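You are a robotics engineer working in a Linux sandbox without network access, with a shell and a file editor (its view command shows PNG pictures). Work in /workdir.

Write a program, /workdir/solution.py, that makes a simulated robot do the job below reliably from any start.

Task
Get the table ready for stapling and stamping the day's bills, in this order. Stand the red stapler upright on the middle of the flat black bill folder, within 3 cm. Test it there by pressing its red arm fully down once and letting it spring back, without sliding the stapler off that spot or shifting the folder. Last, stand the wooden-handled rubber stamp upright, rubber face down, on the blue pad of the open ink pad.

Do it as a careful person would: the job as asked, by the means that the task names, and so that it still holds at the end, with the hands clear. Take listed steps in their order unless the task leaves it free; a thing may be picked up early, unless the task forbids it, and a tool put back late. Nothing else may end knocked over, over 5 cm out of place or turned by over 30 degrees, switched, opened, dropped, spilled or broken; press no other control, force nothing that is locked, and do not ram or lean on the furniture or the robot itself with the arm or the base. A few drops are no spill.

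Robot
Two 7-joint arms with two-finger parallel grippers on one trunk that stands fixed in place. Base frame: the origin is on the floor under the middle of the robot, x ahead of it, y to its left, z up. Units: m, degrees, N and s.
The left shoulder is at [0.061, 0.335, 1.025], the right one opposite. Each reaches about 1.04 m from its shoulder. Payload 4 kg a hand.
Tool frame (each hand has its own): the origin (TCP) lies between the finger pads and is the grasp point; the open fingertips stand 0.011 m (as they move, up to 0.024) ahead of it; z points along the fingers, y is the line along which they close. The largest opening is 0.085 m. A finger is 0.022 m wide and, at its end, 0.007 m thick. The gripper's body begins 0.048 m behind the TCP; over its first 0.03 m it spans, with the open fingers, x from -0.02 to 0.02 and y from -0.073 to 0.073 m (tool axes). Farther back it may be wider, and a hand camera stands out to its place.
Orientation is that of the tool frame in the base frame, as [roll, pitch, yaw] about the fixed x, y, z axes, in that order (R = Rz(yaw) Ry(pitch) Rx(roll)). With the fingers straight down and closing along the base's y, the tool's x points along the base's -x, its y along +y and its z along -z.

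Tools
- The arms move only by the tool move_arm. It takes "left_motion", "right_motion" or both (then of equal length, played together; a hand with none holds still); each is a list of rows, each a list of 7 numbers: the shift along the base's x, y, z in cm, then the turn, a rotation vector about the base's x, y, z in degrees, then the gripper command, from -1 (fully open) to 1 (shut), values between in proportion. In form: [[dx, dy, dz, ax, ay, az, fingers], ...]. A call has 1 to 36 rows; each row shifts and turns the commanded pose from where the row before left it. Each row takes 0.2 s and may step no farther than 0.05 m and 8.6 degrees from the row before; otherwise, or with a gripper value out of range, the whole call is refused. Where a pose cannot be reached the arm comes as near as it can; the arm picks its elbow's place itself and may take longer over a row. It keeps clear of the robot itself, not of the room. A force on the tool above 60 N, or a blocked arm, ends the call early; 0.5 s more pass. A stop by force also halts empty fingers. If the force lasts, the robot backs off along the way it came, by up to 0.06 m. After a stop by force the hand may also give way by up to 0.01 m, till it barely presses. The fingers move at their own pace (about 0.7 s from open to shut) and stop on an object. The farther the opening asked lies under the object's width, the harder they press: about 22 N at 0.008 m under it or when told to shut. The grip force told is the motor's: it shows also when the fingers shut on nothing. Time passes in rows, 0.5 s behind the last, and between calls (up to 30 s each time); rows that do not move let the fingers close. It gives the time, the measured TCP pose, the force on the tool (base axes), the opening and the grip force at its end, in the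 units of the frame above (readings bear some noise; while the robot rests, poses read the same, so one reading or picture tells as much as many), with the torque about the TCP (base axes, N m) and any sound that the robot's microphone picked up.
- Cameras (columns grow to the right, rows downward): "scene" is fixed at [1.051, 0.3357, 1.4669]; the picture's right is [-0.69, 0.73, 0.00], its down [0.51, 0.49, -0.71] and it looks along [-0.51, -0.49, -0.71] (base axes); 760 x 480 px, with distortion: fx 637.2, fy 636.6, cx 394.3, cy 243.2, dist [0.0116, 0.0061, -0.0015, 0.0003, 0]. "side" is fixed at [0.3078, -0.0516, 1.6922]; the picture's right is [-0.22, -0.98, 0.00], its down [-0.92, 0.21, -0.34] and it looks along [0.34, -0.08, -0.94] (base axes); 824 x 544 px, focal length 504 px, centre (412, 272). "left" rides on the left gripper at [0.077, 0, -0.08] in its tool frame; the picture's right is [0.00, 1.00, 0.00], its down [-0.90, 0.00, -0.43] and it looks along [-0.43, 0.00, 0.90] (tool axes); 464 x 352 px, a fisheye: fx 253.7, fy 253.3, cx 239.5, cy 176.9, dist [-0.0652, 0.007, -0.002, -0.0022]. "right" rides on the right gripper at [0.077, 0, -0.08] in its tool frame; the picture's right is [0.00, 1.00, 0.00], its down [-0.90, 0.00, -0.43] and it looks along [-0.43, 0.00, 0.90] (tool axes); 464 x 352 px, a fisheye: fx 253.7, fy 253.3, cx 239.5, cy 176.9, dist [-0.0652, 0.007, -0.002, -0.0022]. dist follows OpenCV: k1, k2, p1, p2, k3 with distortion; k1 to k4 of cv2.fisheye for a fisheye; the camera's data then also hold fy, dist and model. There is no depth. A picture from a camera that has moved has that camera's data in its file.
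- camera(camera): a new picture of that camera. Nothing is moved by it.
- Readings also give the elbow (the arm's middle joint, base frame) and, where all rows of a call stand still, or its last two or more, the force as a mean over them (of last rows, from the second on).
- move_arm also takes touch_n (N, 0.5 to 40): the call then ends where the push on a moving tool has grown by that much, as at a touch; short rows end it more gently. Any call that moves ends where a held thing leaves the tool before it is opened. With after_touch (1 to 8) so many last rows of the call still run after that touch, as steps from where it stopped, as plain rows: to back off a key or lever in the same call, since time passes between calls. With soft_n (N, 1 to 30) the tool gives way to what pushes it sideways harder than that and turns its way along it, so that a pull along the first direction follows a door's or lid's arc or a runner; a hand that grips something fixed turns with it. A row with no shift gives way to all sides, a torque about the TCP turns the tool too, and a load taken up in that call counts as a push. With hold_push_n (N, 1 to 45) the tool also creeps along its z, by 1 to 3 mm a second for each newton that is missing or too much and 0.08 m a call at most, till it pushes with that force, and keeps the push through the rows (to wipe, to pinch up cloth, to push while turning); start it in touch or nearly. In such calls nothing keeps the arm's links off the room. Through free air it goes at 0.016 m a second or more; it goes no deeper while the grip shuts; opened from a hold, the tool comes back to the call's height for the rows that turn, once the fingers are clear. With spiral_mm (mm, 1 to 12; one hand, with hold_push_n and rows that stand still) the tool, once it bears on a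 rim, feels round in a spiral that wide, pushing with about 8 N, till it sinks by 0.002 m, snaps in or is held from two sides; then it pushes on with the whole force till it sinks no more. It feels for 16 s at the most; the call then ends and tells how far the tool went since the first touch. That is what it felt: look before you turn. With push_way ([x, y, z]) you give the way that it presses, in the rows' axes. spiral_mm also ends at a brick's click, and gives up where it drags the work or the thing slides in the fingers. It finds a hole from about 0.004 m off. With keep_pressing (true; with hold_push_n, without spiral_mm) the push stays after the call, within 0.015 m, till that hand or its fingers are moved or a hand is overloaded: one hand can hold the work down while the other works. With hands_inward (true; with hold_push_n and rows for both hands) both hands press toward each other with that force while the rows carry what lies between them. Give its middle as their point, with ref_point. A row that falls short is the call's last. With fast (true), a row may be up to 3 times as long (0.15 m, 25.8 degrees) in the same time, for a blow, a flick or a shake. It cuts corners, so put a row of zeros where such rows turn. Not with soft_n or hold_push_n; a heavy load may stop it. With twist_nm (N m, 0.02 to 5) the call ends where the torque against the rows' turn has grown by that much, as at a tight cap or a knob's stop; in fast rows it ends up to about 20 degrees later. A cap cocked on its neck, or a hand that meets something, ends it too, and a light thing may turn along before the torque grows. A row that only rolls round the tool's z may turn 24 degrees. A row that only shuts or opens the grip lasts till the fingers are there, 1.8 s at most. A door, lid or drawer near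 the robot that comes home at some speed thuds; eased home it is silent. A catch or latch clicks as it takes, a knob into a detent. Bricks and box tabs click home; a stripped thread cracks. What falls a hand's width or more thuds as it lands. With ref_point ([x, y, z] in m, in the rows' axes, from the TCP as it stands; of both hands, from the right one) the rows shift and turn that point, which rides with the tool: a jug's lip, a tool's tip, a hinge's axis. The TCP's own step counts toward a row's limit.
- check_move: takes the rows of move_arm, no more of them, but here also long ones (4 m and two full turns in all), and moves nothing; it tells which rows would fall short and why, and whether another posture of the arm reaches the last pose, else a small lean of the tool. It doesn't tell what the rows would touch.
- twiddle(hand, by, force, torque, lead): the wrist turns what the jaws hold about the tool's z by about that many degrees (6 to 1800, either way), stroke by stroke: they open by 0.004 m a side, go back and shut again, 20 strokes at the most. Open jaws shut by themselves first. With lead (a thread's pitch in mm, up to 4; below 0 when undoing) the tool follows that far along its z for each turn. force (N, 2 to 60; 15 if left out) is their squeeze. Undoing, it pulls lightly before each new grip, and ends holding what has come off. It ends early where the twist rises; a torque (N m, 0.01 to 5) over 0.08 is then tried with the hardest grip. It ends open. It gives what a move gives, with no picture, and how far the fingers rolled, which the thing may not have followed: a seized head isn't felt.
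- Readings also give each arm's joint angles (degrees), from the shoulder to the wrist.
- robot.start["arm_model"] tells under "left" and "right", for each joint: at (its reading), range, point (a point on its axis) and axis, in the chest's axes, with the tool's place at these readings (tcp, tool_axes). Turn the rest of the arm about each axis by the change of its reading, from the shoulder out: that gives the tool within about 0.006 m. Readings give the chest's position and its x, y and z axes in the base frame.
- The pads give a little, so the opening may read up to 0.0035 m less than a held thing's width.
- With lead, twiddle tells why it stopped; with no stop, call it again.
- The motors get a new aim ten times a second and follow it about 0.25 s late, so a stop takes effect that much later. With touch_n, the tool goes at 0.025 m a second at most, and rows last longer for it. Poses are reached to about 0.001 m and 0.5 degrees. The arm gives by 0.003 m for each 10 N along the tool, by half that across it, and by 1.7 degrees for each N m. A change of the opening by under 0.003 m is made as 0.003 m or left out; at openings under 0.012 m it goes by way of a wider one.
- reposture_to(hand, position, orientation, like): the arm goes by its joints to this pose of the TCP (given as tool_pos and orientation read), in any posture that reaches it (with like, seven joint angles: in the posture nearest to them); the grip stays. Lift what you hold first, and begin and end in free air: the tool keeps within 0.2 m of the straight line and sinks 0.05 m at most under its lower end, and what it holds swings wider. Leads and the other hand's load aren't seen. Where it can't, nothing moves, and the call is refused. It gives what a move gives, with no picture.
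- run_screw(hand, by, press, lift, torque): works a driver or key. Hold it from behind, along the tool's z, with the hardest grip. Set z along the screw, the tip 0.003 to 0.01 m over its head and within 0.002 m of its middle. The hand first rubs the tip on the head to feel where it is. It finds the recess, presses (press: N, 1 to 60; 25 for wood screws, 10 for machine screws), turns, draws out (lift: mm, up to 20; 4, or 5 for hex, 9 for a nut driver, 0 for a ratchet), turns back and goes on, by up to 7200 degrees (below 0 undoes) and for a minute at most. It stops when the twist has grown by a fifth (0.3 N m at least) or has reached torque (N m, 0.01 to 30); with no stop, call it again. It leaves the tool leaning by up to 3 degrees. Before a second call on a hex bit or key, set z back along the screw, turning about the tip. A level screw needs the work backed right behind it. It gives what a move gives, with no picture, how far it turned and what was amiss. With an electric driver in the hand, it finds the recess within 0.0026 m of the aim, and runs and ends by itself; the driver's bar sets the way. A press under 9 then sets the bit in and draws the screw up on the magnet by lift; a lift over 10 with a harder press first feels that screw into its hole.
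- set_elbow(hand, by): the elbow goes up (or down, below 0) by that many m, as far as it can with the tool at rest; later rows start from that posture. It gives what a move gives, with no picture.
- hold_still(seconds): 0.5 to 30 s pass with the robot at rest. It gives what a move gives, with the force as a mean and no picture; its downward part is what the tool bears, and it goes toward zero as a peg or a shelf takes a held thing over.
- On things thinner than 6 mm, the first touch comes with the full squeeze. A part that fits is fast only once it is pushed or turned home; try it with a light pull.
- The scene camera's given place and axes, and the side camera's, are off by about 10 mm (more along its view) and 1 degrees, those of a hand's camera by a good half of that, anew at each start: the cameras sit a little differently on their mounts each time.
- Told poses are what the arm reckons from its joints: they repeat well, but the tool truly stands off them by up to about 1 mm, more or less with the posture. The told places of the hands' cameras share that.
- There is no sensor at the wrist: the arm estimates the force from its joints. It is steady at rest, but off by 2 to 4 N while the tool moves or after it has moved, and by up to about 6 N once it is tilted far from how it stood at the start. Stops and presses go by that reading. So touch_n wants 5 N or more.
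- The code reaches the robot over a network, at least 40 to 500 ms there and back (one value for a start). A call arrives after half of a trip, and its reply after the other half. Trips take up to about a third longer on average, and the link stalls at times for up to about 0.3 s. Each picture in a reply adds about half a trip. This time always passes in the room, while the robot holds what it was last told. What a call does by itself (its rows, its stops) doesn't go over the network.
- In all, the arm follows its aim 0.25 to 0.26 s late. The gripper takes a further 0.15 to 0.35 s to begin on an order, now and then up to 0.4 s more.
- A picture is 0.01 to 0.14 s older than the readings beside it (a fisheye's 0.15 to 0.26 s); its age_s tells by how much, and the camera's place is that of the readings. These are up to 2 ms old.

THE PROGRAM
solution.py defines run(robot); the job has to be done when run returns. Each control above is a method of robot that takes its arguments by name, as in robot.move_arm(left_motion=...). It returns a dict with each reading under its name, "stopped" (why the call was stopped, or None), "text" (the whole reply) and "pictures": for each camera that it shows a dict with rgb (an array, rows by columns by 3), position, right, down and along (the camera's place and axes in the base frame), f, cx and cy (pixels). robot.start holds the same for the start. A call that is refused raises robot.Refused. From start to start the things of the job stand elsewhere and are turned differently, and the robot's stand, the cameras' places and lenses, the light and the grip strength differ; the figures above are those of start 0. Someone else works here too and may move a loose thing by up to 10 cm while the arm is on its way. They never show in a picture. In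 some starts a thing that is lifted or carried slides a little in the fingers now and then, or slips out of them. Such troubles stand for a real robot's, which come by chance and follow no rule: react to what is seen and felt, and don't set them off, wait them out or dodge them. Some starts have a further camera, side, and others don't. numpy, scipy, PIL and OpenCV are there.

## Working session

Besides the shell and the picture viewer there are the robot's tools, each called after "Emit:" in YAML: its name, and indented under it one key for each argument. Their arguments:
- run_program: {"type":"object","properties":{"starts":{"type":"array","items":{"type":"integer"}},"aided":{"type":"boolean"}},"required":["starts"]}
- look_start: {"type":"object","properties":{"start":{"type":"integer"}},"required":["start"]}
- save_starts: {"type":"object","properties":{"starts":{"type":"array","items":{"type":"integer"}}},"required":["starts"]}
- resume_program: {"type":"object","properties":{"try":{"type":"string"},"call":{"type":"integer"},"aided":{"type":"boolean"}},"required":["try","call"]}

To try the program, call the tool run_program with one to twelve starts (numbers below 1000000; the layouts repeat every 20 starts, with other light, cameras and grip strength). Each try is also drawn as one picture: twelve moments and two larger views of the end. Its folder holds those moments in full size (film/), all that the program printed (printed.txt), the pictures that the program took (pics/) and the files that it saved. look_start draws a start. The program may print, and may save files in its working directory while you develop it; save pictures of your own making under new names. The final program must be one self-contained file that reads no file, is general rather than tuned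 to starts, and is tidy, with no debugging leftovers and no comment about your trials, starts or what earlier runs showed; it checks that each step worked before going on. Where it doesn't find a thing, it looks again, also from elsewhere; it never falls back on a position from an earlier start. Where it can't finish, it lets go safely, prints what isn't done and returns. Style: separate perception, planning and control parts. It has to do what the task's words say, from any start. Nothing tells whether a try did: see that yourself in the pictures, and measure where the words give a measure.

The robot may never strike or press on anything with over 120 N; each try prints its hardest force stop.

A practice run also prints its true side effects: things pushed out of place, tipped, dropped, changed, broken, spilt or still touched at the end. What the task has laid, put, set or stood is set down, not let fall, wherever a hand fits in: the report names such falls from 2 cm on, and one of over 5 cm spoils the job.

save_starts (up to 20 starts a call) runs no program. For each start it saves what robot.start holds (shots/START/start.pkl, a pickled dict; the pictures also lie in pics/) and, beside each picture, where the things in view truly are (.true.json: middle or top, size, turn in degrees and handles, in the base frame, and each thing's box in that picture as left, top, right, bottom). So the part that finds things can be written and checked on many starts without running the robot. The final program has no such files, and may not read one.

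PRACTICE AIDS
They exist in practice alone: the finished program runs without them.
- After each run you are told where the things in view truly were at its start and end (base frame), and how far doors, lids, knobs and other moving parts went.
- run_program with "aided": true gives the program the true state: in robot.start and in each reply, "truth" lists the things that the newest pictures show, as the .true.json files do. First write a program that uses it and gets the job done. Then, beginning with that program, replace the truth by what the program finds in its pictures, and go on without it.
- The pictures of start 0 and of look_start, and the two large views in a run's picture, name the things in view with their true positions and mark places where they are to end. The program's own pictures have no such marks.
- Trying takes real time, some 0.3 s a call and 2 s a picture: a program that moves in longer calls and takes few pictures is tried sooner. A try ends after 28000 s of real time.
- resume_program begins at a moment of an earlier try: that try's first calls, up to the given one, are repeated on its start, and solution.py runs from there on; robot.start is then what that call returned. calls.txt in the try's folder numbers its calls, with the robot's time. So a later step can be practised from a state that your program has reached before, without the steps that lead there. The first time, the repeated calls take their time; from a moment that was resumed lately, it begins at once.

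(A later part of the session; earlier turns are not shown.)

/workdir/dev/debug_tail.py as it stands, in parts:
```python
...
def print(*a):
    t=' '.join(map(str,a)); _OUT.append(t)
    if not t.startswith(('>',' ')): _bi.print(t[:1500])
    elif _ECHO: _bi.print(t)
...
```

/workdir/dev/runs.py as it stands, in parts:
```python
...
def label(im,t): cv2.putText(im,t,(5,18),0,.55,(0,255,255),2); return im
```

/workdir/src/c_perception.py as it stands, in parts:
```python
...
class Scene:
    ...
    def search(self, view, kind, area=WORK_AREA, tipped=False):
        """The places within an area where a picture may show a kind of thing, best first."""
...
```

Emit:
run_program:
  starts: [112,113,114,115,116,117,118,119,120,121,126,131]
  aided: false

```text
start 112: the program ran to its end; ended at 211 s after 113 calls; force stops 0; side effects: none; picture: runs/025_start112/film.png
truly, at the start (base frame, m): stapler middle [0.607, 0.04, 0.766], turned -90.0 degrees; bill folder middle [0.382, -0.05, 0.756], turned -176.0 degrees; stapler arm middle [0.607, 0.038, 0.791], turned to -0.0 degrees (shut 0.0, open 9.0); rubber stamp middle [0.687, -0.033, 0.789], turned -33.0 degrees; ink pad top [0.726, -0.212, 0.764], turned 86.0 degrees; napkin dispenser middle [0.532, -0.235, 0.817], turned 166.0 degrees; small potted tree middle [0.572, -0.355, 0.892], turned 180.0 degrees; ink pad middle [0.69, -0.209, 0.758], turned 86.0 degrees
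truly, at the end (base frame, m): stapler middle [0.383, -0.052, 0.778], turned -86.0 degrees; bill folder middle [0.382, -0.051, 0.756], turned -176.0 degrees; stapler arm middle [0.383, -0.053, 0.803], turned to -0.0 degrees (shut 0.0, open 9.0); rubber stamp middle [0.729, -0.211, 0.803], turned -95.0 degrees; ink pad top [0.726, -0.212, 0.764], turned 86.0 degrees; small potted tree middle [0.572, -0.355, 0.892], turned 180.0 degrees; napkin dispenser middle [0.532, -0.235, 0.817], turned 166.0 degrees
truly, parts that move: stapler arm turns from 0 (shut) to 9 (open) degrees: -0 at the start, -0 to 9 on the way, -0 at the end
Setback: the left hand did not finish a move: stopped in row 9 (left hand): the held thing left the tool; the commanded pose is now the measured one.
The job is done.

start 113: the program ran to its end; ended at 191 s after 88 calls; force stops 0; side effects: none; picture: runs/025_start113/film.png
truly, at the start (base frame, m): stapler middle [0.6, 0.066, 0.766], turned -90.0 degrees; bill folder middle [0.375, -0.024, 0.756], turned -176.0 degrees; stapler arm middle [0.6, 0.065, 0.791], turned to -0.0 degrees (shut 0.0, open 9.0); rubber stamp middle [0.614, -0.074, 0.789], turned -147.0 degrees; ink pad top [0.72, -0.088, 0.764], turned 180.0 degrees; napkin dispenser middle [0.525, -0.209, 0.817], turned 166.0 degrees; small potted tree middle [0.565, -0.329, 0.892], turned -180.0 degrees
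truly, at the end (base frame, m): stapler middle [0.376, -0.024, 0.778], turned -86.0 degrees; bill folder middle [0.375, -0.024, 0.756], turned -176.0 degrees; stapler arm middle [0.376, -0.025, 0.803], turned to -0.0 degrees (shut 0.0, open 9.0); rubber stamp middle [0.72, -0.088, 0.803], turned -178.0 degrees; ink pad top [0.72, -0.088, 0.764], turned 180.0 degrees; small potted tree middle [0.565, -0.329, 0.892], turned -180.0 degrees; napkin dispenser middle [0.525, -0.209, 0.817], turned 166.0 degrees
truly, parts that move: stapler arm turns from 0 (shut) to 9 (open) degrees: -0 at the start, -0 to 9 on the way, -0 at the end
The job is done.

start 114: the program ran to its end; ended at 207 s after 109 calls; force stops 0; side effects: none; picture: runs/025_start114/film.png
truly, at the start (base frame, m): stapler middle [0.794, 0.09, 0.766], turned -90.0 degrees; bill folder middle [0.569, 0.0, 0.756], turned -176.0 degrees; stapler arm middle [0.794, 0.088, 0.791], turned to -0.0 degrees (shut 0.0, open 9.0); rubber stamp middle [0.863, 0.036, 0.789], turned 179.0 degrees; ink pad top [0.896, -0.088, 0.764], turned 166.0 degrees; napkin dispenser middle [0.719, -0.185, 0.817], turned 166.0 degrees; small potted tree middle [0.759, -0.305, 0.892], turned 180.0 degrees
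truly, at the end (base frame, m): stapler middle [0.562, 0.0, 0.778], turned -100.0 degrees; bill folder middle [0.569, 0.0, 0.756], turned -176.0 degrees; stapler arm middle [0.562, -0.002, 0.803], turned to -0.0 degrees (shut 0.0, open 9.0); rubber stamp middle [0.895, -0.084, 0.803], turned 165.0 degrees; ink pad top [0.896, -0.088, 0.764], turned 166.0 degrees
truly, parts that move: stapler arm turns from 0 (shut) to 9 (open) degrees: -0 at the start, -0 to 9 on the way, -0 at the end
Setback: the fingers met something on the way to the stapler.
The job is done.

start 115: the program ran to its end; ended at 181 s after 92 calls; force stops 0; side effects: none; picture: runs/025_start115/film.png
truly, at the start (base frame, m): stapler middle [0.6, 0.067, 0.766], turned -90.0 degrees; bill folder middle [0.375, -0.023, 0.756], turned -176.0 degrees; stapler arm middle [0.6, 0.065, 0.791], turned to -0.0 degrees (shut 0.0, open 9.0); rubber stamp middle [0.824, -0.026, 0.789], turned -90.0 degrees; ink pad top [0.72, -0.087, 0.764], turned 180.0 degrees; small potted tree middle [0.565, -0.328, 0.892], turned 180.0 degrees; napkin dispenser middle [0.525, -0.208, 0.817], turned 166.0 degrees; ink pad middle [0.72, -0.123, 0.758], turned 180.0 degrees
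truly, at the end (base frame, m): stapler middle [0.375, -0.023, 0.778], turned -86.0 degrees; bill folder middle [0.375, -0.024, 0.756], turned -176.0 degrees; stapler arm middle [0.375, -0.025, 0.803], turned to -0.0 degrees (shut 0.0, open 9.0); rubber stamp middle [0.721, -0.086, 0.803], turned -176.0 degrees; ink pad top [0.72, -0.087, 0.764], turned 180.0 degrees; small potted tree middle [0.565, -0.328, 0.892], turned 180.0 degrees; napkin dispenser middle [0.525, -0.208, 0.817], turned 166.0 degrees
truly, parts that move: stapler arm turns from 0 (shut) to 9 (open) degrees: -0 at the start, -0 to 9 on the way, -0 at the end
The job is done.

start 116: the program ran to its end; ended at 197 s after 110 calls; force stops 0; side effects: none; picture: runs/025_start116/film.png
truly, at the start (base frame, m): stapler middle [0.689, 0.04, 0.766], turned -90.0 degrees; bill folder middle [0.464, -0.05, 0.756], turned -176.0 degrees; stapler arm middle [0.689, 0.038, 0.791], turned to -0.0 degrees (shut 0.0, open 9.0); rubber stamp middle [0.808, -0.038, 0.789], turned 174.0 degrees; ink pad top [0.809, -0.114, 0.764], turned 180.0 degrees; napkin dispenser middle [0.614, -0.235, 0.817], turned 166.0 degrees; small potted tree middle [0.654, -0.355, 0.892], turned 180.0 degrees
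truly, at the end (base frame, m): stapler middle [0.466, -0.048, 0.778], turned -86.0 degrees; bill folder middle [0.465, -0.051, 0.756], turned -176.0 degrees; stapler arm middle [0.466, -0.05, 0.803], turned to -0.0 degrees (shut 0.0, open 9.0); rubber stamp middle [0.809, -0.111, 0.803], turned 178.0 degrees; ink pad top [0.809, -0.114, 0.764], turned 180.0 degrees; small potted tree middle [0.654, -0.355, 0.892], turned 180.0 degrees; napkin dispenser middle [0.614, -0.235, 0.817], turned 166.0 degrees
truly, parts that move: stapler arm turns from 0 (shut) to 9 (open) degrees: -0 at the start, -0 to 9 on the way, -0 at the end
Setback: the left hand did not finish a move: stopped in row 9 (left hand): the held thing left the tool; the commanded pose is now the measured one.
The job is done.

start 117: the program ran to its end; ended at 157 s after 89 calls; force stops 0; side effects: none; picture: runs/025_start117/film.png
truly, at the start (base frame, m): stapler middle [0.55, 0.038, 0.766], turned -90.0 degrees; bill folder middle [0.325, -0.052, 0.756], turned -176.0 degrees; stapler arm middle [0.55, 0.036, 0.791], turned to -0.0 degrees (shut 0.0, open 9.0); rubber stamp middle [0.657, -0.003, 0.789], turned 4.0 degrees; ink pad top [0.651, -0.157, 0.764], turned 153.0 degrees; small potted tree middle [0.515, -0.357, 0.892], turned 180.0 degrees; napkin dispenser middle [0.475, -0.237, 0.817], turned 166.0 degrees; ink pad middle [0.635, -0.189, 0.758], turned 153.0 degrees
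truly, at the end (base frame, m): stapler middle [0.325, -0.054, 0.778], turned -86.0 degrees; bill folder middle [0.326, -0.053, 0.756], turned -176.0 degrees; stapler arm middle [0.325, -0.056, 0.803], turned to -0.0 degrees (shut 0.0, open 9.0); rubber stamp middle [0.649, -0.155, 0.803], turned -25.0 degrees; ink pad top [0.651, -0.157, 0.764], turned 153.0 degrees; small potted tree middle [0.515, -0.357, 0.892], turned 180.0 degrees; napkin dispenser middle [0.475, -0.237, 0.817], turned 166.0 degrees
truly, parts that move: stapler arm turns from 0 (shut) to 9 (open) degrees: -0 at the start, -0 to 9 on the way, -0 at the end
The job is done.

start 118: the program ran to its end; ended at 165 s after 89 calls; force stops 0; side effects: none; picture: runs/025_start118/film.png
truly, at the start (base frame, m): stapler middle [0.637, 0.04, 0.766], turned -90.0 degrees; bill folder middle [0.412, -0.05, 0.756], turned -176.0 degrees; stapler arm middle [0.637, 0.038, 0.791], turned to -0.0 degrees (shut 0.0, open 9.0); rubber stamp middle [0.635, -0.081, 0.789], turned -135.0 degrees; ink pad top [0.77, -0.117, 0.764], turned 2.0 degrees; small potted tree middle [0.602, -0.355, 0.892], turned 180.0 degrees; napkin dispenser middle [0.562, -0.235, 0.817], turned 166.0 degrees; ink pad middle [0.769, -0.081, 0.758], turned 2.0 degrees
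truly, at the end (base frame, m): stapler middle [0.412, -0.049, 0.778], turned -86.0 degrees; bill folder middle [0.412, -0.05, 0.756], turned -176.0 degrees; stapler arm middle [0.412, -0.051, 0.803], turned to -0.0 degrees (shut 0.0, open 9.0); rubber stamp middle [0.771, -0.116, 0.803], turned -179.0 degrees; ink pad top [0.77, -0.117, 0.764], turned 2.0 degrees; small potted tree middle [0.602, -0.355, 0.892], turned 180.0 degrees; napkin dispenser middle [0.562, -0.235, 0.817], turned 166.0 degrees
truly, parts that move: stapler arm turns from 0 (shut) to 9 (open) degrees: -0 at the start, -0 to 9 on the way, -0 at the end
The job is done.

start 119: the program ran to its end; ended at 167 s after 91 calls; force stops 0; side effects: none; picture: runs/025_start119/film.png
truly, at the start (base frame, m): stapler middle [0.55, -0.016, 0.766], turned -90.0 degrees; bill folder middle [0.325, -0.106, 0.756], turned -176.0 degrees; stapler arm middle [0.55, -0.018, 0.791], turned to -0.0 degrees (shut 0.0, open 9.0); rubber stamp middle [0.638, -0.062, 0.789], turned -158.0 degrees; ink pad top [0.668, -0.209, 0.764], turned 92.0 degrees; small potted tree middle [0.515, -0.411, 0.892], turned 180.0 degrees; napkin dispenser middle [0.475, -0.291, 0.817], turned 166.0 degrees; ink pad middle [0.632, -0.21, 0.758], turned 92.0 degrees
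truly, at the end (base frame, m): stapler middle [0.326, -0.107, 0.778], turned -87.0 degrees; bill folder middle [0.325, -0.107, 0.756], turned -176.0 degrees; stapler arm middle [0.326, -0.108, 0.803], turned to -0.0 degrees (shut 0.0, open 9.0); rubber stamp middle [0.668, -0.209, 0.803], turned -88.0 degrees; ink pad top [0.668, -0.209, 0.764], turned 92.0 degrees; small potted tree middle [0.515, -0.411, 0.892], turned 180.0 degrees; napkin dispenser middle [0.475, -0.291, 0.817], turned 166.0 degrees
truly, parts that move: stapler arm turns from 0 (shut) to 9 (open) degrees: -0 at the start, -0 to 9 on the way, -0 at the end
The job is done.

start 120: the program ran to its end; ended at 207 s after 96 calls; force stops 0; side effects: none; picture: runs/025_start120/film.png
truly, at the start (base frame, m): stapler middle [0.731, -0.01, 0.766], turned -90.0 degrees; bill folder middle [0.506, -0.1, 0.756], turned -176.0 degrees; stapler arm middle [0.731, -0.012, 0.791], turned to -0.0 degrees (shut 0.0, open 9.0); rubber stamp middle [0.746, -0.123, 0.789], turned -171.0 degrees; ink pad top [0.903, -0.138, 0.764], turned 93.0 degrees; napkin dispenser middle [0.656, -0.285, 0.817], turned 166.0 degrees; small potted tree middle [0.696, -0.405, 0.892], turned 180.0 degrees
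truly, at the end (base frame, m): stapler middle [0.507, -0.101, 0.778], turned -87.0 degrees; bill folder middle [0.506, -0.101, 0.756], turned -176.0 degrees; stapler arm middle [0.507, -0.102, 0.803], turned to -0.0 degrees (shut 0.0, open 9.0); rubber stamp middle [0.904, -0.138, 0.803], turned -88.0 degrees; ink pad top [0.903, -0.138, 0.764], turned 93.0 degrees; small potted tree middle [0.696, -0.405, 0.892], turned 180.0 degrees; napkin dispenser middle [0.656, -0.285, 0.817], turned 166.0 degrees
truly, parts that move: stapler arm turns from 0 (shut) to 9 (open) degrees: -0 at the start, -0 to 9 on the way, -0 at the end
The job is done.

start 121: the program ran to its end; ended at 193 s after 94 calls; force stops 0; side effects: none; picture: runs/025_start121/film.png
truly, at the start (base frame, m): stapler middle [0.684, 0.093, 0.766], turned -45.0 degrees; bill folder middle [0.589, -0.129, 0.756], turned -131.0 degrees; stapler arm middle [0.685, 0.092, 0.791], turned to -0.0 degrees (shut 0.0, open 9.0); rubber stamp middle [0.704, -0.022, 0.789], turned -92.0 degrees; ink pad top [0.892, 0.053, 0.764], turned 144.0 degrees; napkin dispenser middle [0.826, -0.154, 0.817], turned -149.0 degrees
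truly, at the end (base frame, m): stapler middle [0.59, -0.131, 0.778], turned -41.0 degrees; bill folder middle [0.591, -0.131, 0.756], turned -131.0 degrees; stapler arm middle [0.591, -0.132, 0.803], turned to -0.0 degrees (shut 0.0, open 9.0); rubber stamp middle [0.889, 0.054, 0.803], turned -38.0 degrees; ink pad top [0.892, 0.053, 0.764], turned 144.0 degrees
truly, parts that move: stapler arm turns from 0 (shut) to 9 (open) degrees: -0 at the start, -0 to 9 on the way, -0 at the end
The job is done.

start 126: the program ran to its end; ended at 184 s after 94 calls; force stops 0; side effects: none; picture: runs/025_start126/film.png
truly, at the start (base frame, m): stapler middle [0.67, 0.09, 0.766], turned -45.0 degrees; bill folder middle [0.596, -0.201, 0.756], turned 50.0 degrees; stapler arm middle [0.671, 0.089, 0.791], turned to -0.0 degrees (shut 0.0, open 9.0); rubber stamp middle [0.655, -0.008, 0.789], turned -85.0 degrees; ink pad top [0.863, 0.066, 0.764], turned -135.0 degrees; napkin dispenser middle [0.811, -0.158, 0.817], turned -149.0 degrees; small potted tree middle [0.924, -0.214, 0.892], turned -135.0 degrees
truly, at the end (base frame, m): stapler middle [0.599, -0.202, 0.778], turned -40.0 degrees; bill folder middle [0.597, -0.202, 0.756], turned 50.0 degrees; stapler arm middle [0.6, -0.203, 0.803], turned to -0.0 degrees (shut 0.0, open 9.0); rubber stamp middle [0.862, 0.067, 0.803], turned -136.0 degrees; ink pad top [0.863, 0.066, 0.764], turned -135.0 degrees
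truly, parts that move: stapler arm turns from 0 (shut) to 9 (open) degrees: -0 at the start, -0 to 9 on the way, -0 at the end
The job is done.

start 131: the program ran to its end; ended at 252 s after 113 calls; force stops 0; side effects: none; picture: runs/025_start131/film.png
truly, at the start (base frame, m): stapler middle [0.65, 0.029, 0.766], turned -90.0 degrees; bill folder middle [0.425, -0.061, 0.756], turned -176.0 degrees; stapler arm middle [0.65, 0.027, 0.791], turned to -0.0 degrees (shut 0.0, open 9.0); rubber stamp middle [0.579, -0.033, 0.789], turned 34.0 degrees; ink pad top [0.77, -0.138, 0.764], turned 82.0 degrees; small potted tree middle [0.615, -0.366, 0.892], turned 180.0 degrees; napkin dispenser middle [0.575, -0.246, 0.817], turned 166.0 degrees; ink pad middle [0.734, -0.133, 0.758], turned 82.0 degrees
truly, at the end (base frame, m): stapler middle [0.426, -0.062, 0.778], turned -86.0 degrees; bill folder middle [0.426, -0.062, 0.756], turned -176.0 degrees; stapler arm middle [0.426, -0.063, 0.803], turned to -0.0 degrees (shut 0.0, open 9.0); rubber stamp middle [0.77, -0.137, 0.803], turned 81.0 degrees; ink pad top [0.77, -0.138, 0.764], turned 82.0 degrees; small potted tree middle [0.615, -0.366, 0.892], turned 180.0 degrees; napkin dispenser middle [0.575, -0.246, 0.817], turned 166.0 degrees
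truly, parts that move: stapler arm turns from 0 (shut) to 9 (open) degrees: -0 at the start, -0 to 9 on the way, -0 at the end
Setback: the left hand did not finish a move: stopped in row 6 (left hand): the held thing left the tool; the commanded pose is now the measured one.
The job is done.
```

View /workdir/runs/025_start114/film.png

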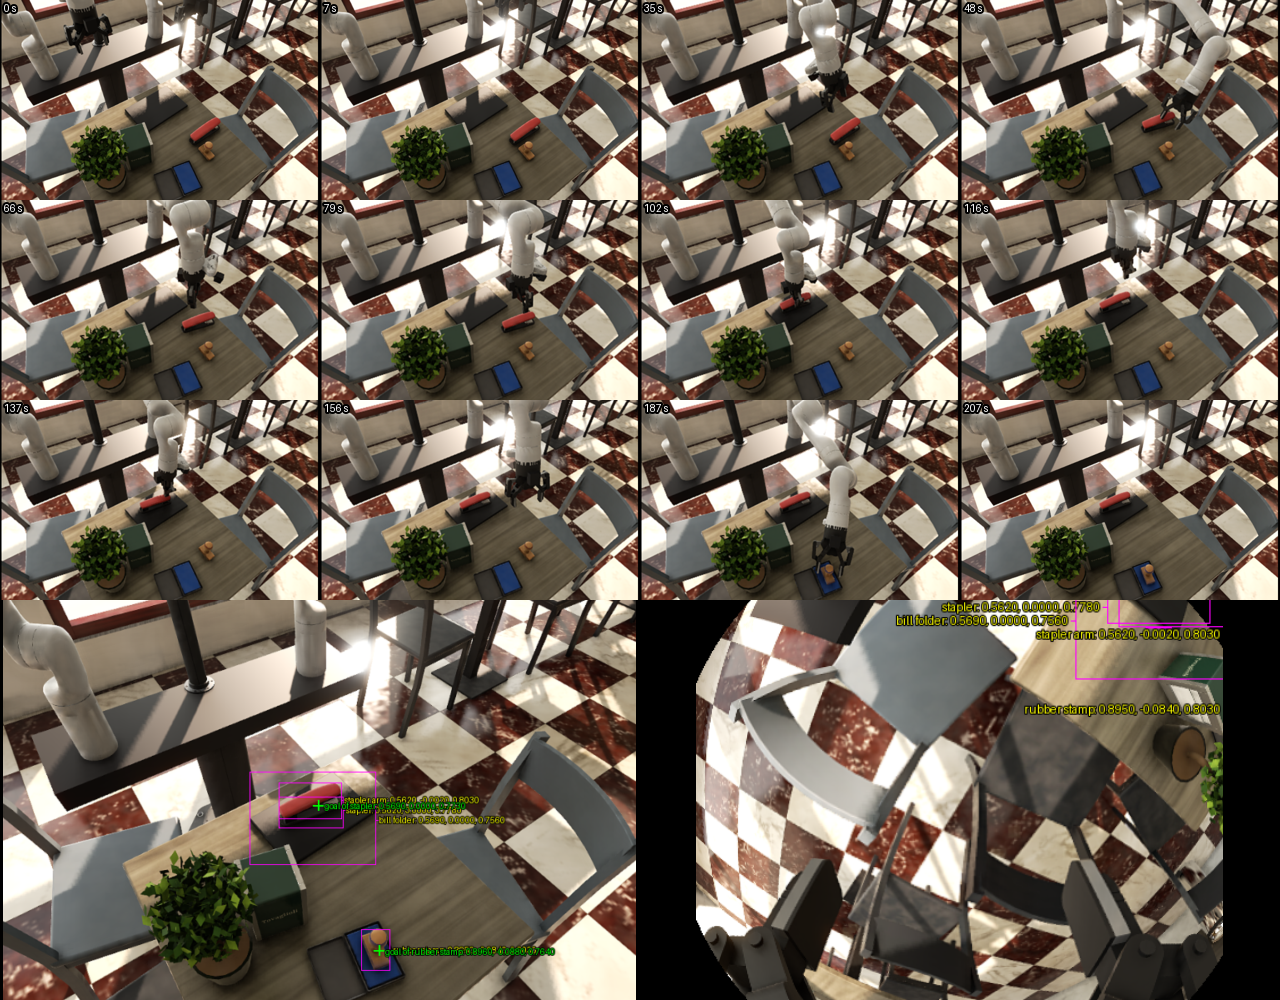

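View /workdir/runs/025_start131/film.png

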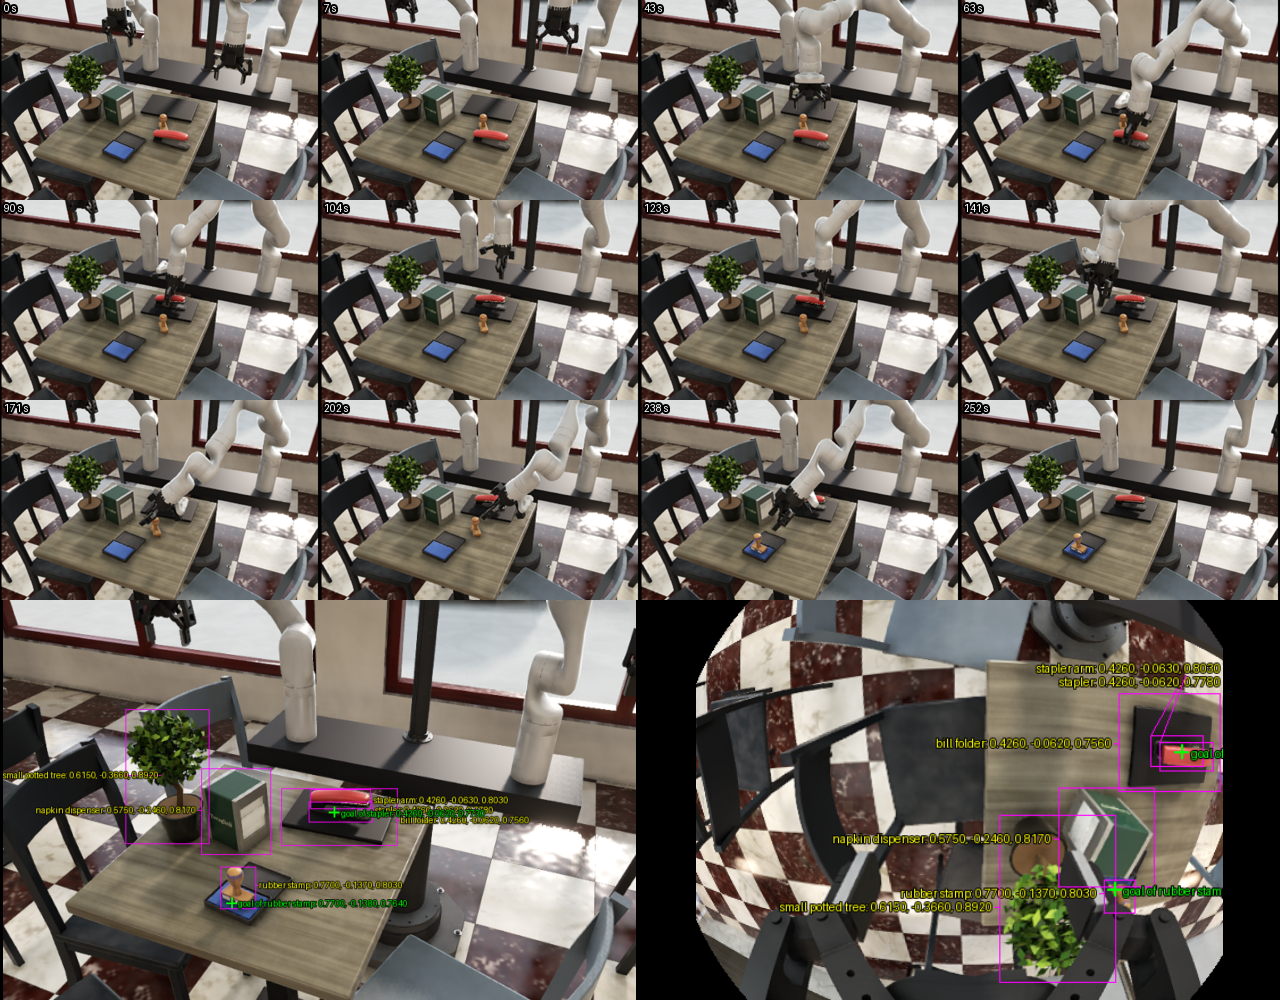

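```bash
cd /workdir && ls runs/025_start114 && cut -c1-230 runs/025_start114/calls.txt | head -120
```

```text
calls.txt
film
film.png
pics
printed.txt
solution.py
1 1.6 s move_arm
2 3.0 s move_arm
3 3.1 s camera
4 3.3 s camera
5 6.5 s move_arm
6 6.6 s camera
7 6.8 s camera
8 9.7 s move_arm
9 9.8 s camera
10 14.3 s move_arm
11 14.4 s camera
12 26.7 s move_arm
13 26.8 s camera
14 29.8 s move_arm
15 29.9 s camera
16 34.8 s move_arm
17 34.9 s camera
18 40.5 s move_arm
19 40.6 s camera
20 43.6 s move_arm
21 44.8 s move_arm
22 48.0 s move_arm
23 49.7 s move_arm
24 52.0 s set_elbow
25 54.4 s move_arm
26 55.6 s move_arm
27 55.8 s camera
28 60.0 s move_arm
29 60.2 s camera
30 65.6 s move_arm
31 65.7 s camera
32 70.5 s move_arm
33 70.6 s camera
34 74.0 s move_arm
35 74.1 s camera
36 78.8 s move_arm
37 78.9 s camera
38 81.5 s move_arm
39 82.7 s move_arm
40 87.3 s move_arm
41 87.4 s camera
42 89.5 s move_arm
43 91.7 s move_arm
44 91.8 s camera
45 95.7 s move_arm
46 95.8 s camera
47 97.2 s move_arm
48 99.8 s move_arm
49 102.0 s move_arm
50 103.5 s move_arm
51 104.8 s move_arm
52 107.2 s move_arm
53 108.6 s move_arm
54 108.7 s camera
55 109.7 s camera
56 112.7 s move_arm
57 112.8 s camera
58 116.2 s move_arm
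59 120.5 s move_arm
60 121.7 s move_arm
61 122.9 s move_arm
62 124.1 s move_arm
63 125.3 s move_arm
64 126.5 s move_arm
65 127.8 s move_arm
66 129.0 s move_arm
67 130.2 s move_arm
68 131.4 s move_arm
69 132.6 s move_arm
70 133.8 s move_arm
71 135.1 s move_arm
72 136.3 s move_arm
73 137.5 s move_arm
74 138.7 s move_arm
75 139.9 s move_arm
76 141.1 s move_arm
77 143.8 s move_arm
78 146.2 s move_arm
79 147.8 s move_arm
80 147.9 s camera
81 152.4 s move_arm
82 152.5 s camera
83 156.4 s move_arm
84 156.5 s camera
85 161.0 s move_arm
86 161.1 s camera
87 163.6 s move_arm
88 164.8 s move_arm
89 169.4 s move_arm
90 169.5 s camera
91 171.3 s move_arm
92 173.3 s move_arm
93 173.4 s camera
94 176.3 s move_arm
95 176.4 s camera
96 178.6 s move_arm
97 180.4 s move_arm
98 183.8 s move_arm
99 185.5 s move_arm
100 186.9 s move_arm
101 189.3 s move_arm
102 190.8 s move_arm
103 190.9 s camera
104 192.9 s camera
105 197.8 s move_arm
106 197.9 s camera
107 201.0 s move_arm
108 201.1 s camera
109 206.8 s move_arm
```

View /workdir/runs/025_start112/film.png

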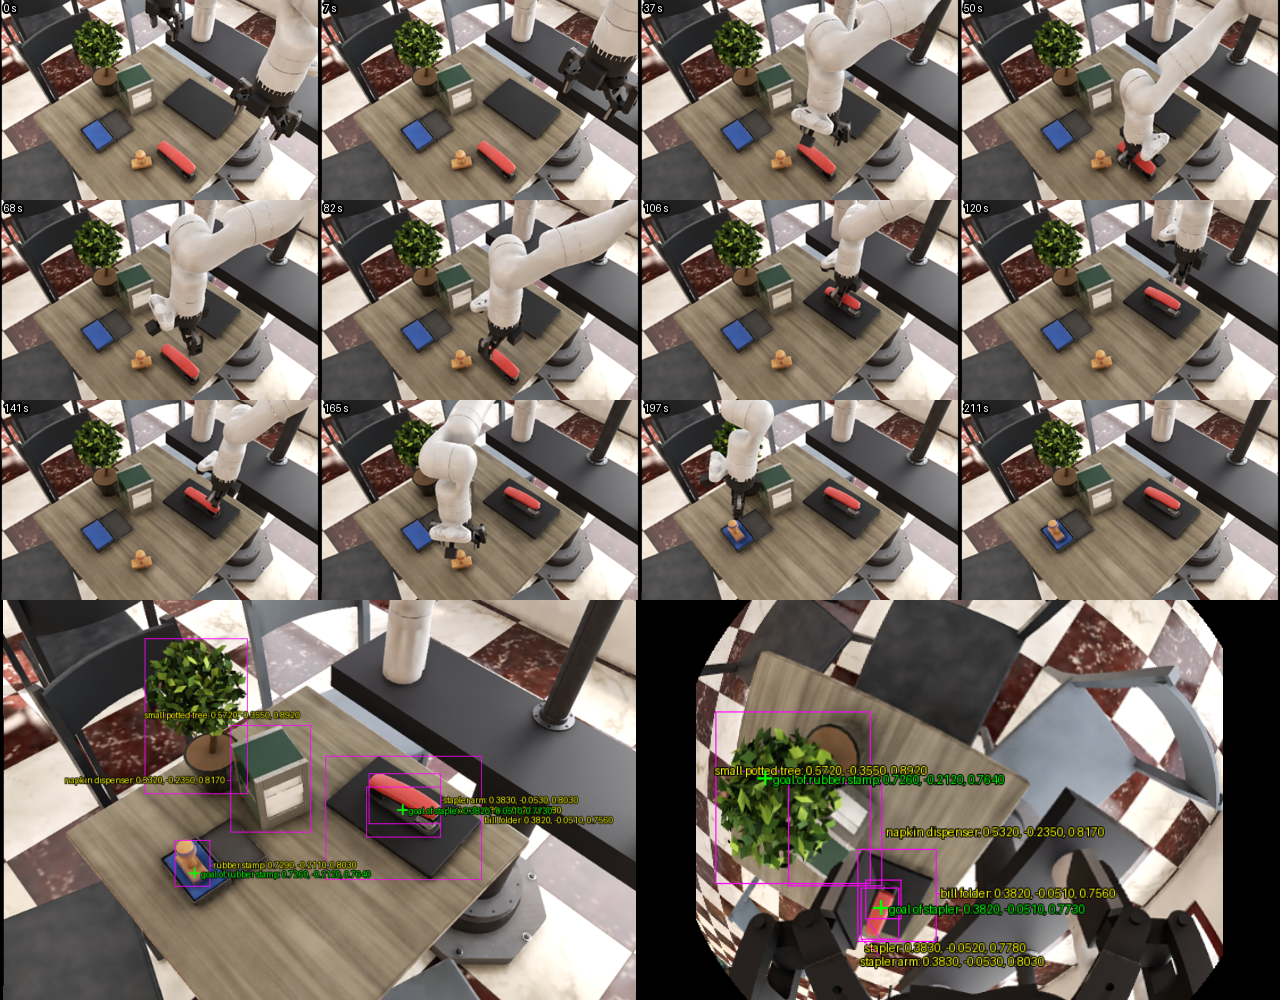

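View /workdir/runs/025_start116/film.png

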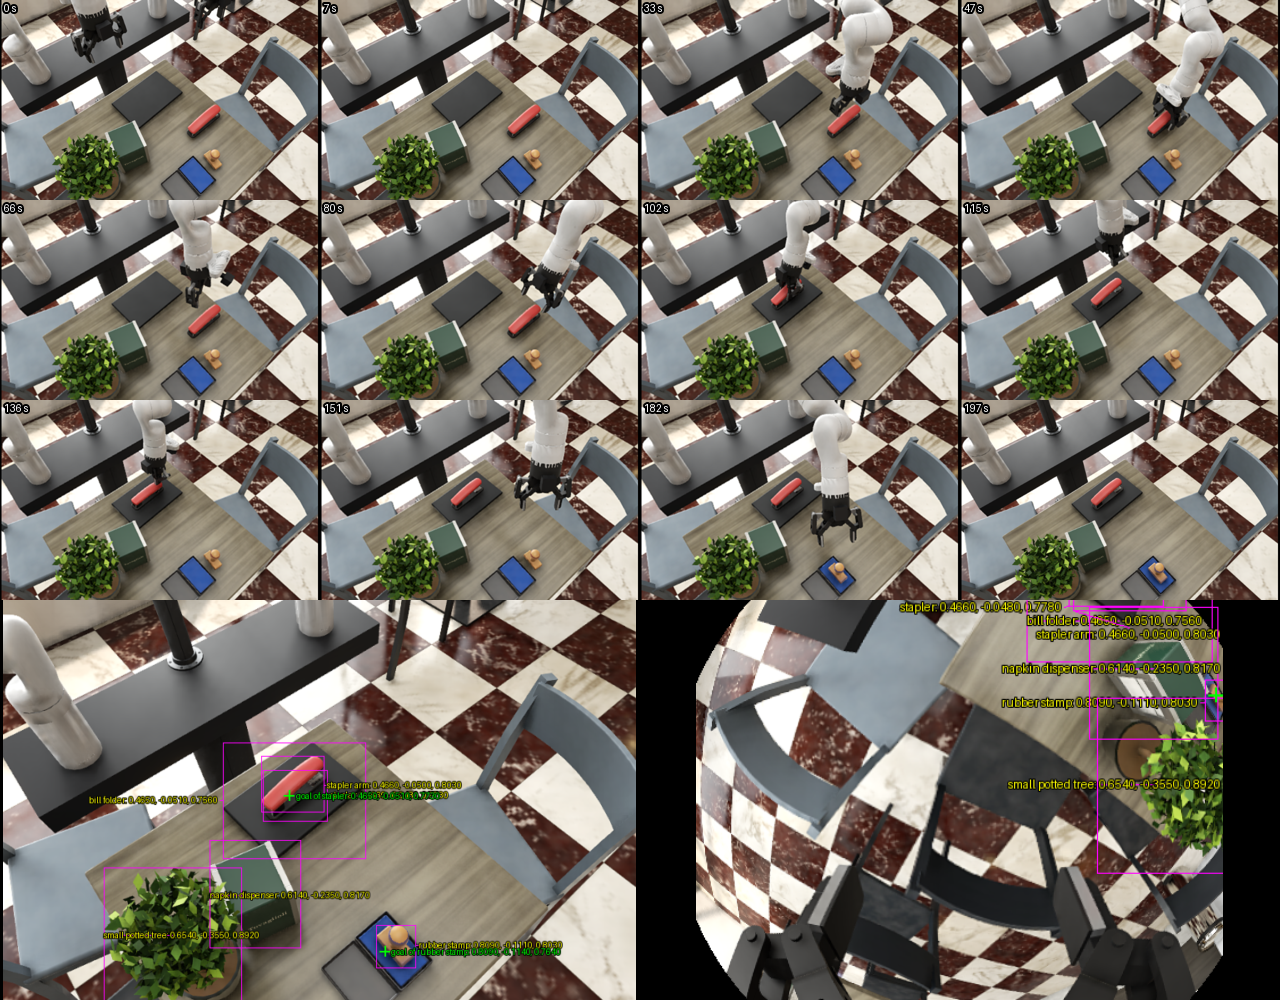

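```bash
cd /workdir && ls runs/025_start114/film runs/025_start114/pics | head -70; for s in 112 116 131; do echo == $s; grep -n set_elbow runs/025_start$s/calls.txt; done
```

```text
runs/025_start114/film:
00_0s.png
01_7s.png
02_35s.png
03_48s.png
04_66s.png
05_79s.png
06_102s.png
07_116s.png
08_137s.png
09_156s.png
10_187s.png
11_207s.png

runs/025_start114/pics:
000_left.json
000_left.png
000_right.json
000_right.png
000_scene.json
000_scene.png
000_side.json
000_side.png
003_left.json
003_left.png
004_right.json
004_right.png
007_scene.json
007_scene.png
008_side.json
008_side.png
010_left.json
010_left.png
013_left.json
013_left.png
016_left.json
016_left.png
018_left.json
018_left.png
021_left.json
021_left.png
024_left.json
024_left.png
034_left.json
034_left.png
037_left.json
037_left.png
040_left.json
040_left.png
042_left.json
042_left.png
045_left.json
045_left.png
048_left.json
048_left.png
053_left.json
053_left.png
056_left.json
056_left.png
059_left.json
059_left.png
069_left.json
069_left.png
070_left.json
070_left.png
072_left.json
072_left.png
100_left.json
100_left.png
102_left.json
== 112
26:26 55.2 s set_elbow
== 116
26:26 53.0 s set_elbow
== 131
76:76 169.0 s set_elbow
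```

```bash
cd /workdir && python - <<'E'
import cv2,numpy as np,glob,re
from scipy import ndimage
for d in sorted(glob.glob('runs/025_start*')):
    out=[]
    for f in sorted(glob.glob(d+'/film/*.png')):
        im=cv2.imread(f).astype(float); b,g,r=im.transpose(2,0,1)
        m=(r-g-abs(g-b)-25)/55>0.45
        m=ndimage.binary_opening(m,iterations=2)
        lab,n=ndimage.label(m)
        if not n: out.append('-'); continue
        s=ndimage.sum(m,lab,range(1,n+1)); k=s.argmax()+1
        cy,cx=ndimage.center_of_mass(lab==k)
        out.append(f"{re.search(r'_(\d+)s',f.split('/')[-1]).group(1)}s:({cx:.0f},{cy:.0f}|{s.max():.0f})")
    print(d[-3:],' '.join(out[4:]))
print(im.shape)
E
```

```text
112 68s:(361,321|2037) 82s:(369,327|1522) 106s:(422,203|706) 120s:(405,195|1406) 141s:(401,198|1210) 165s:(405,195|1391) 197s:(405,195|1397) 211s:(405,195|1372)
113 68s:(399,223|521) 80s:(294,223|344) 100s:(301,217|616) 112s:(301,218|590) 126s:(301,216|644) 144s:(301,216|639) 172s:(301,216|643) 191s:(301,216|638)
114 66s:(396,239|1013) 79s:(396,239|999) 102s:(294,207|392) 116s:(309,199|844) 137s:(308,202|746) 156s:(309,199|855) 187s:(309,199|854) 207s:(309,199|868)
115 64s:(447,185|857) 76s:(432,192|1410) 96s:(425,187|1085) 108s:(425,189|1143) 123s:(431,190|1545) 139s:(430,190|1526) 165s:(431,190|1536) 181s:(430,190|1507)
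116 66s:(408,238|1445) 80s:(408,238|1444) 102s:(280,192|665) 115s:(292,182|1205) 136s:(291,187|1039) 151s:(292,183|1210) 182s:(292,183|1201) 197s:(292,183|1221)
117 56s:(311,179|453) 67s:(327,193|850) 85s:(326,194|789) 97s:(326,197|753) 110s:(327,193|864) 125s:(327,193|852) 139s:(323,194|736) 157s:(327,193|867)
118 65s:(312,188|332) 75s:(328,184|788) 88s:(326,186|712) 100s:(327,187|718) 114s:(306,189|144) 137s:(328,184|779) 156s:(328,184|785) 165s:(328,184|785)
119 57s:(323,171|354) 68s:(343,189|857) 87s:(342,190|810) 100s:(341,189|815) 118s:(89,12|193) 134s:(89,12|193) 150s:(343,189|862) 167s:(343,189|876)
120 70s:(212,294|1064) 90s:(216,284|1588) 101s:(215,288|1444) 120s:(216,291|1331) 137s:(216,285|1578) 157s:(216,285|1571) 187s:(220,262|631) 207s:(216,285|1587)
121 75s:(256,191|301) 86s:(273,190|778) 105s:(271,192|687) 118s:(271,190|703) 137s:(25,258|70) 153s:(272,190|759) 183s:(273,190|774) 193s:(273,190|748)
126 73s:(223,295|992) 85s:(229,282|1582) 97s:(228,286|1426) 108s:(229,288|1338) 122s:(229,283|1579) 149s:(229,283|1584) 166s:(229,283|1578) 184s:(229,283|1573)
131 90s:(355,197|271) 104s:(339,196|634) 123s:(339,199|621) 141s:(339,196|625) - 202s:(332,195|466) 238s:(360,197|143) 252s:(339,196|636)
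(400, 640, 3)
```

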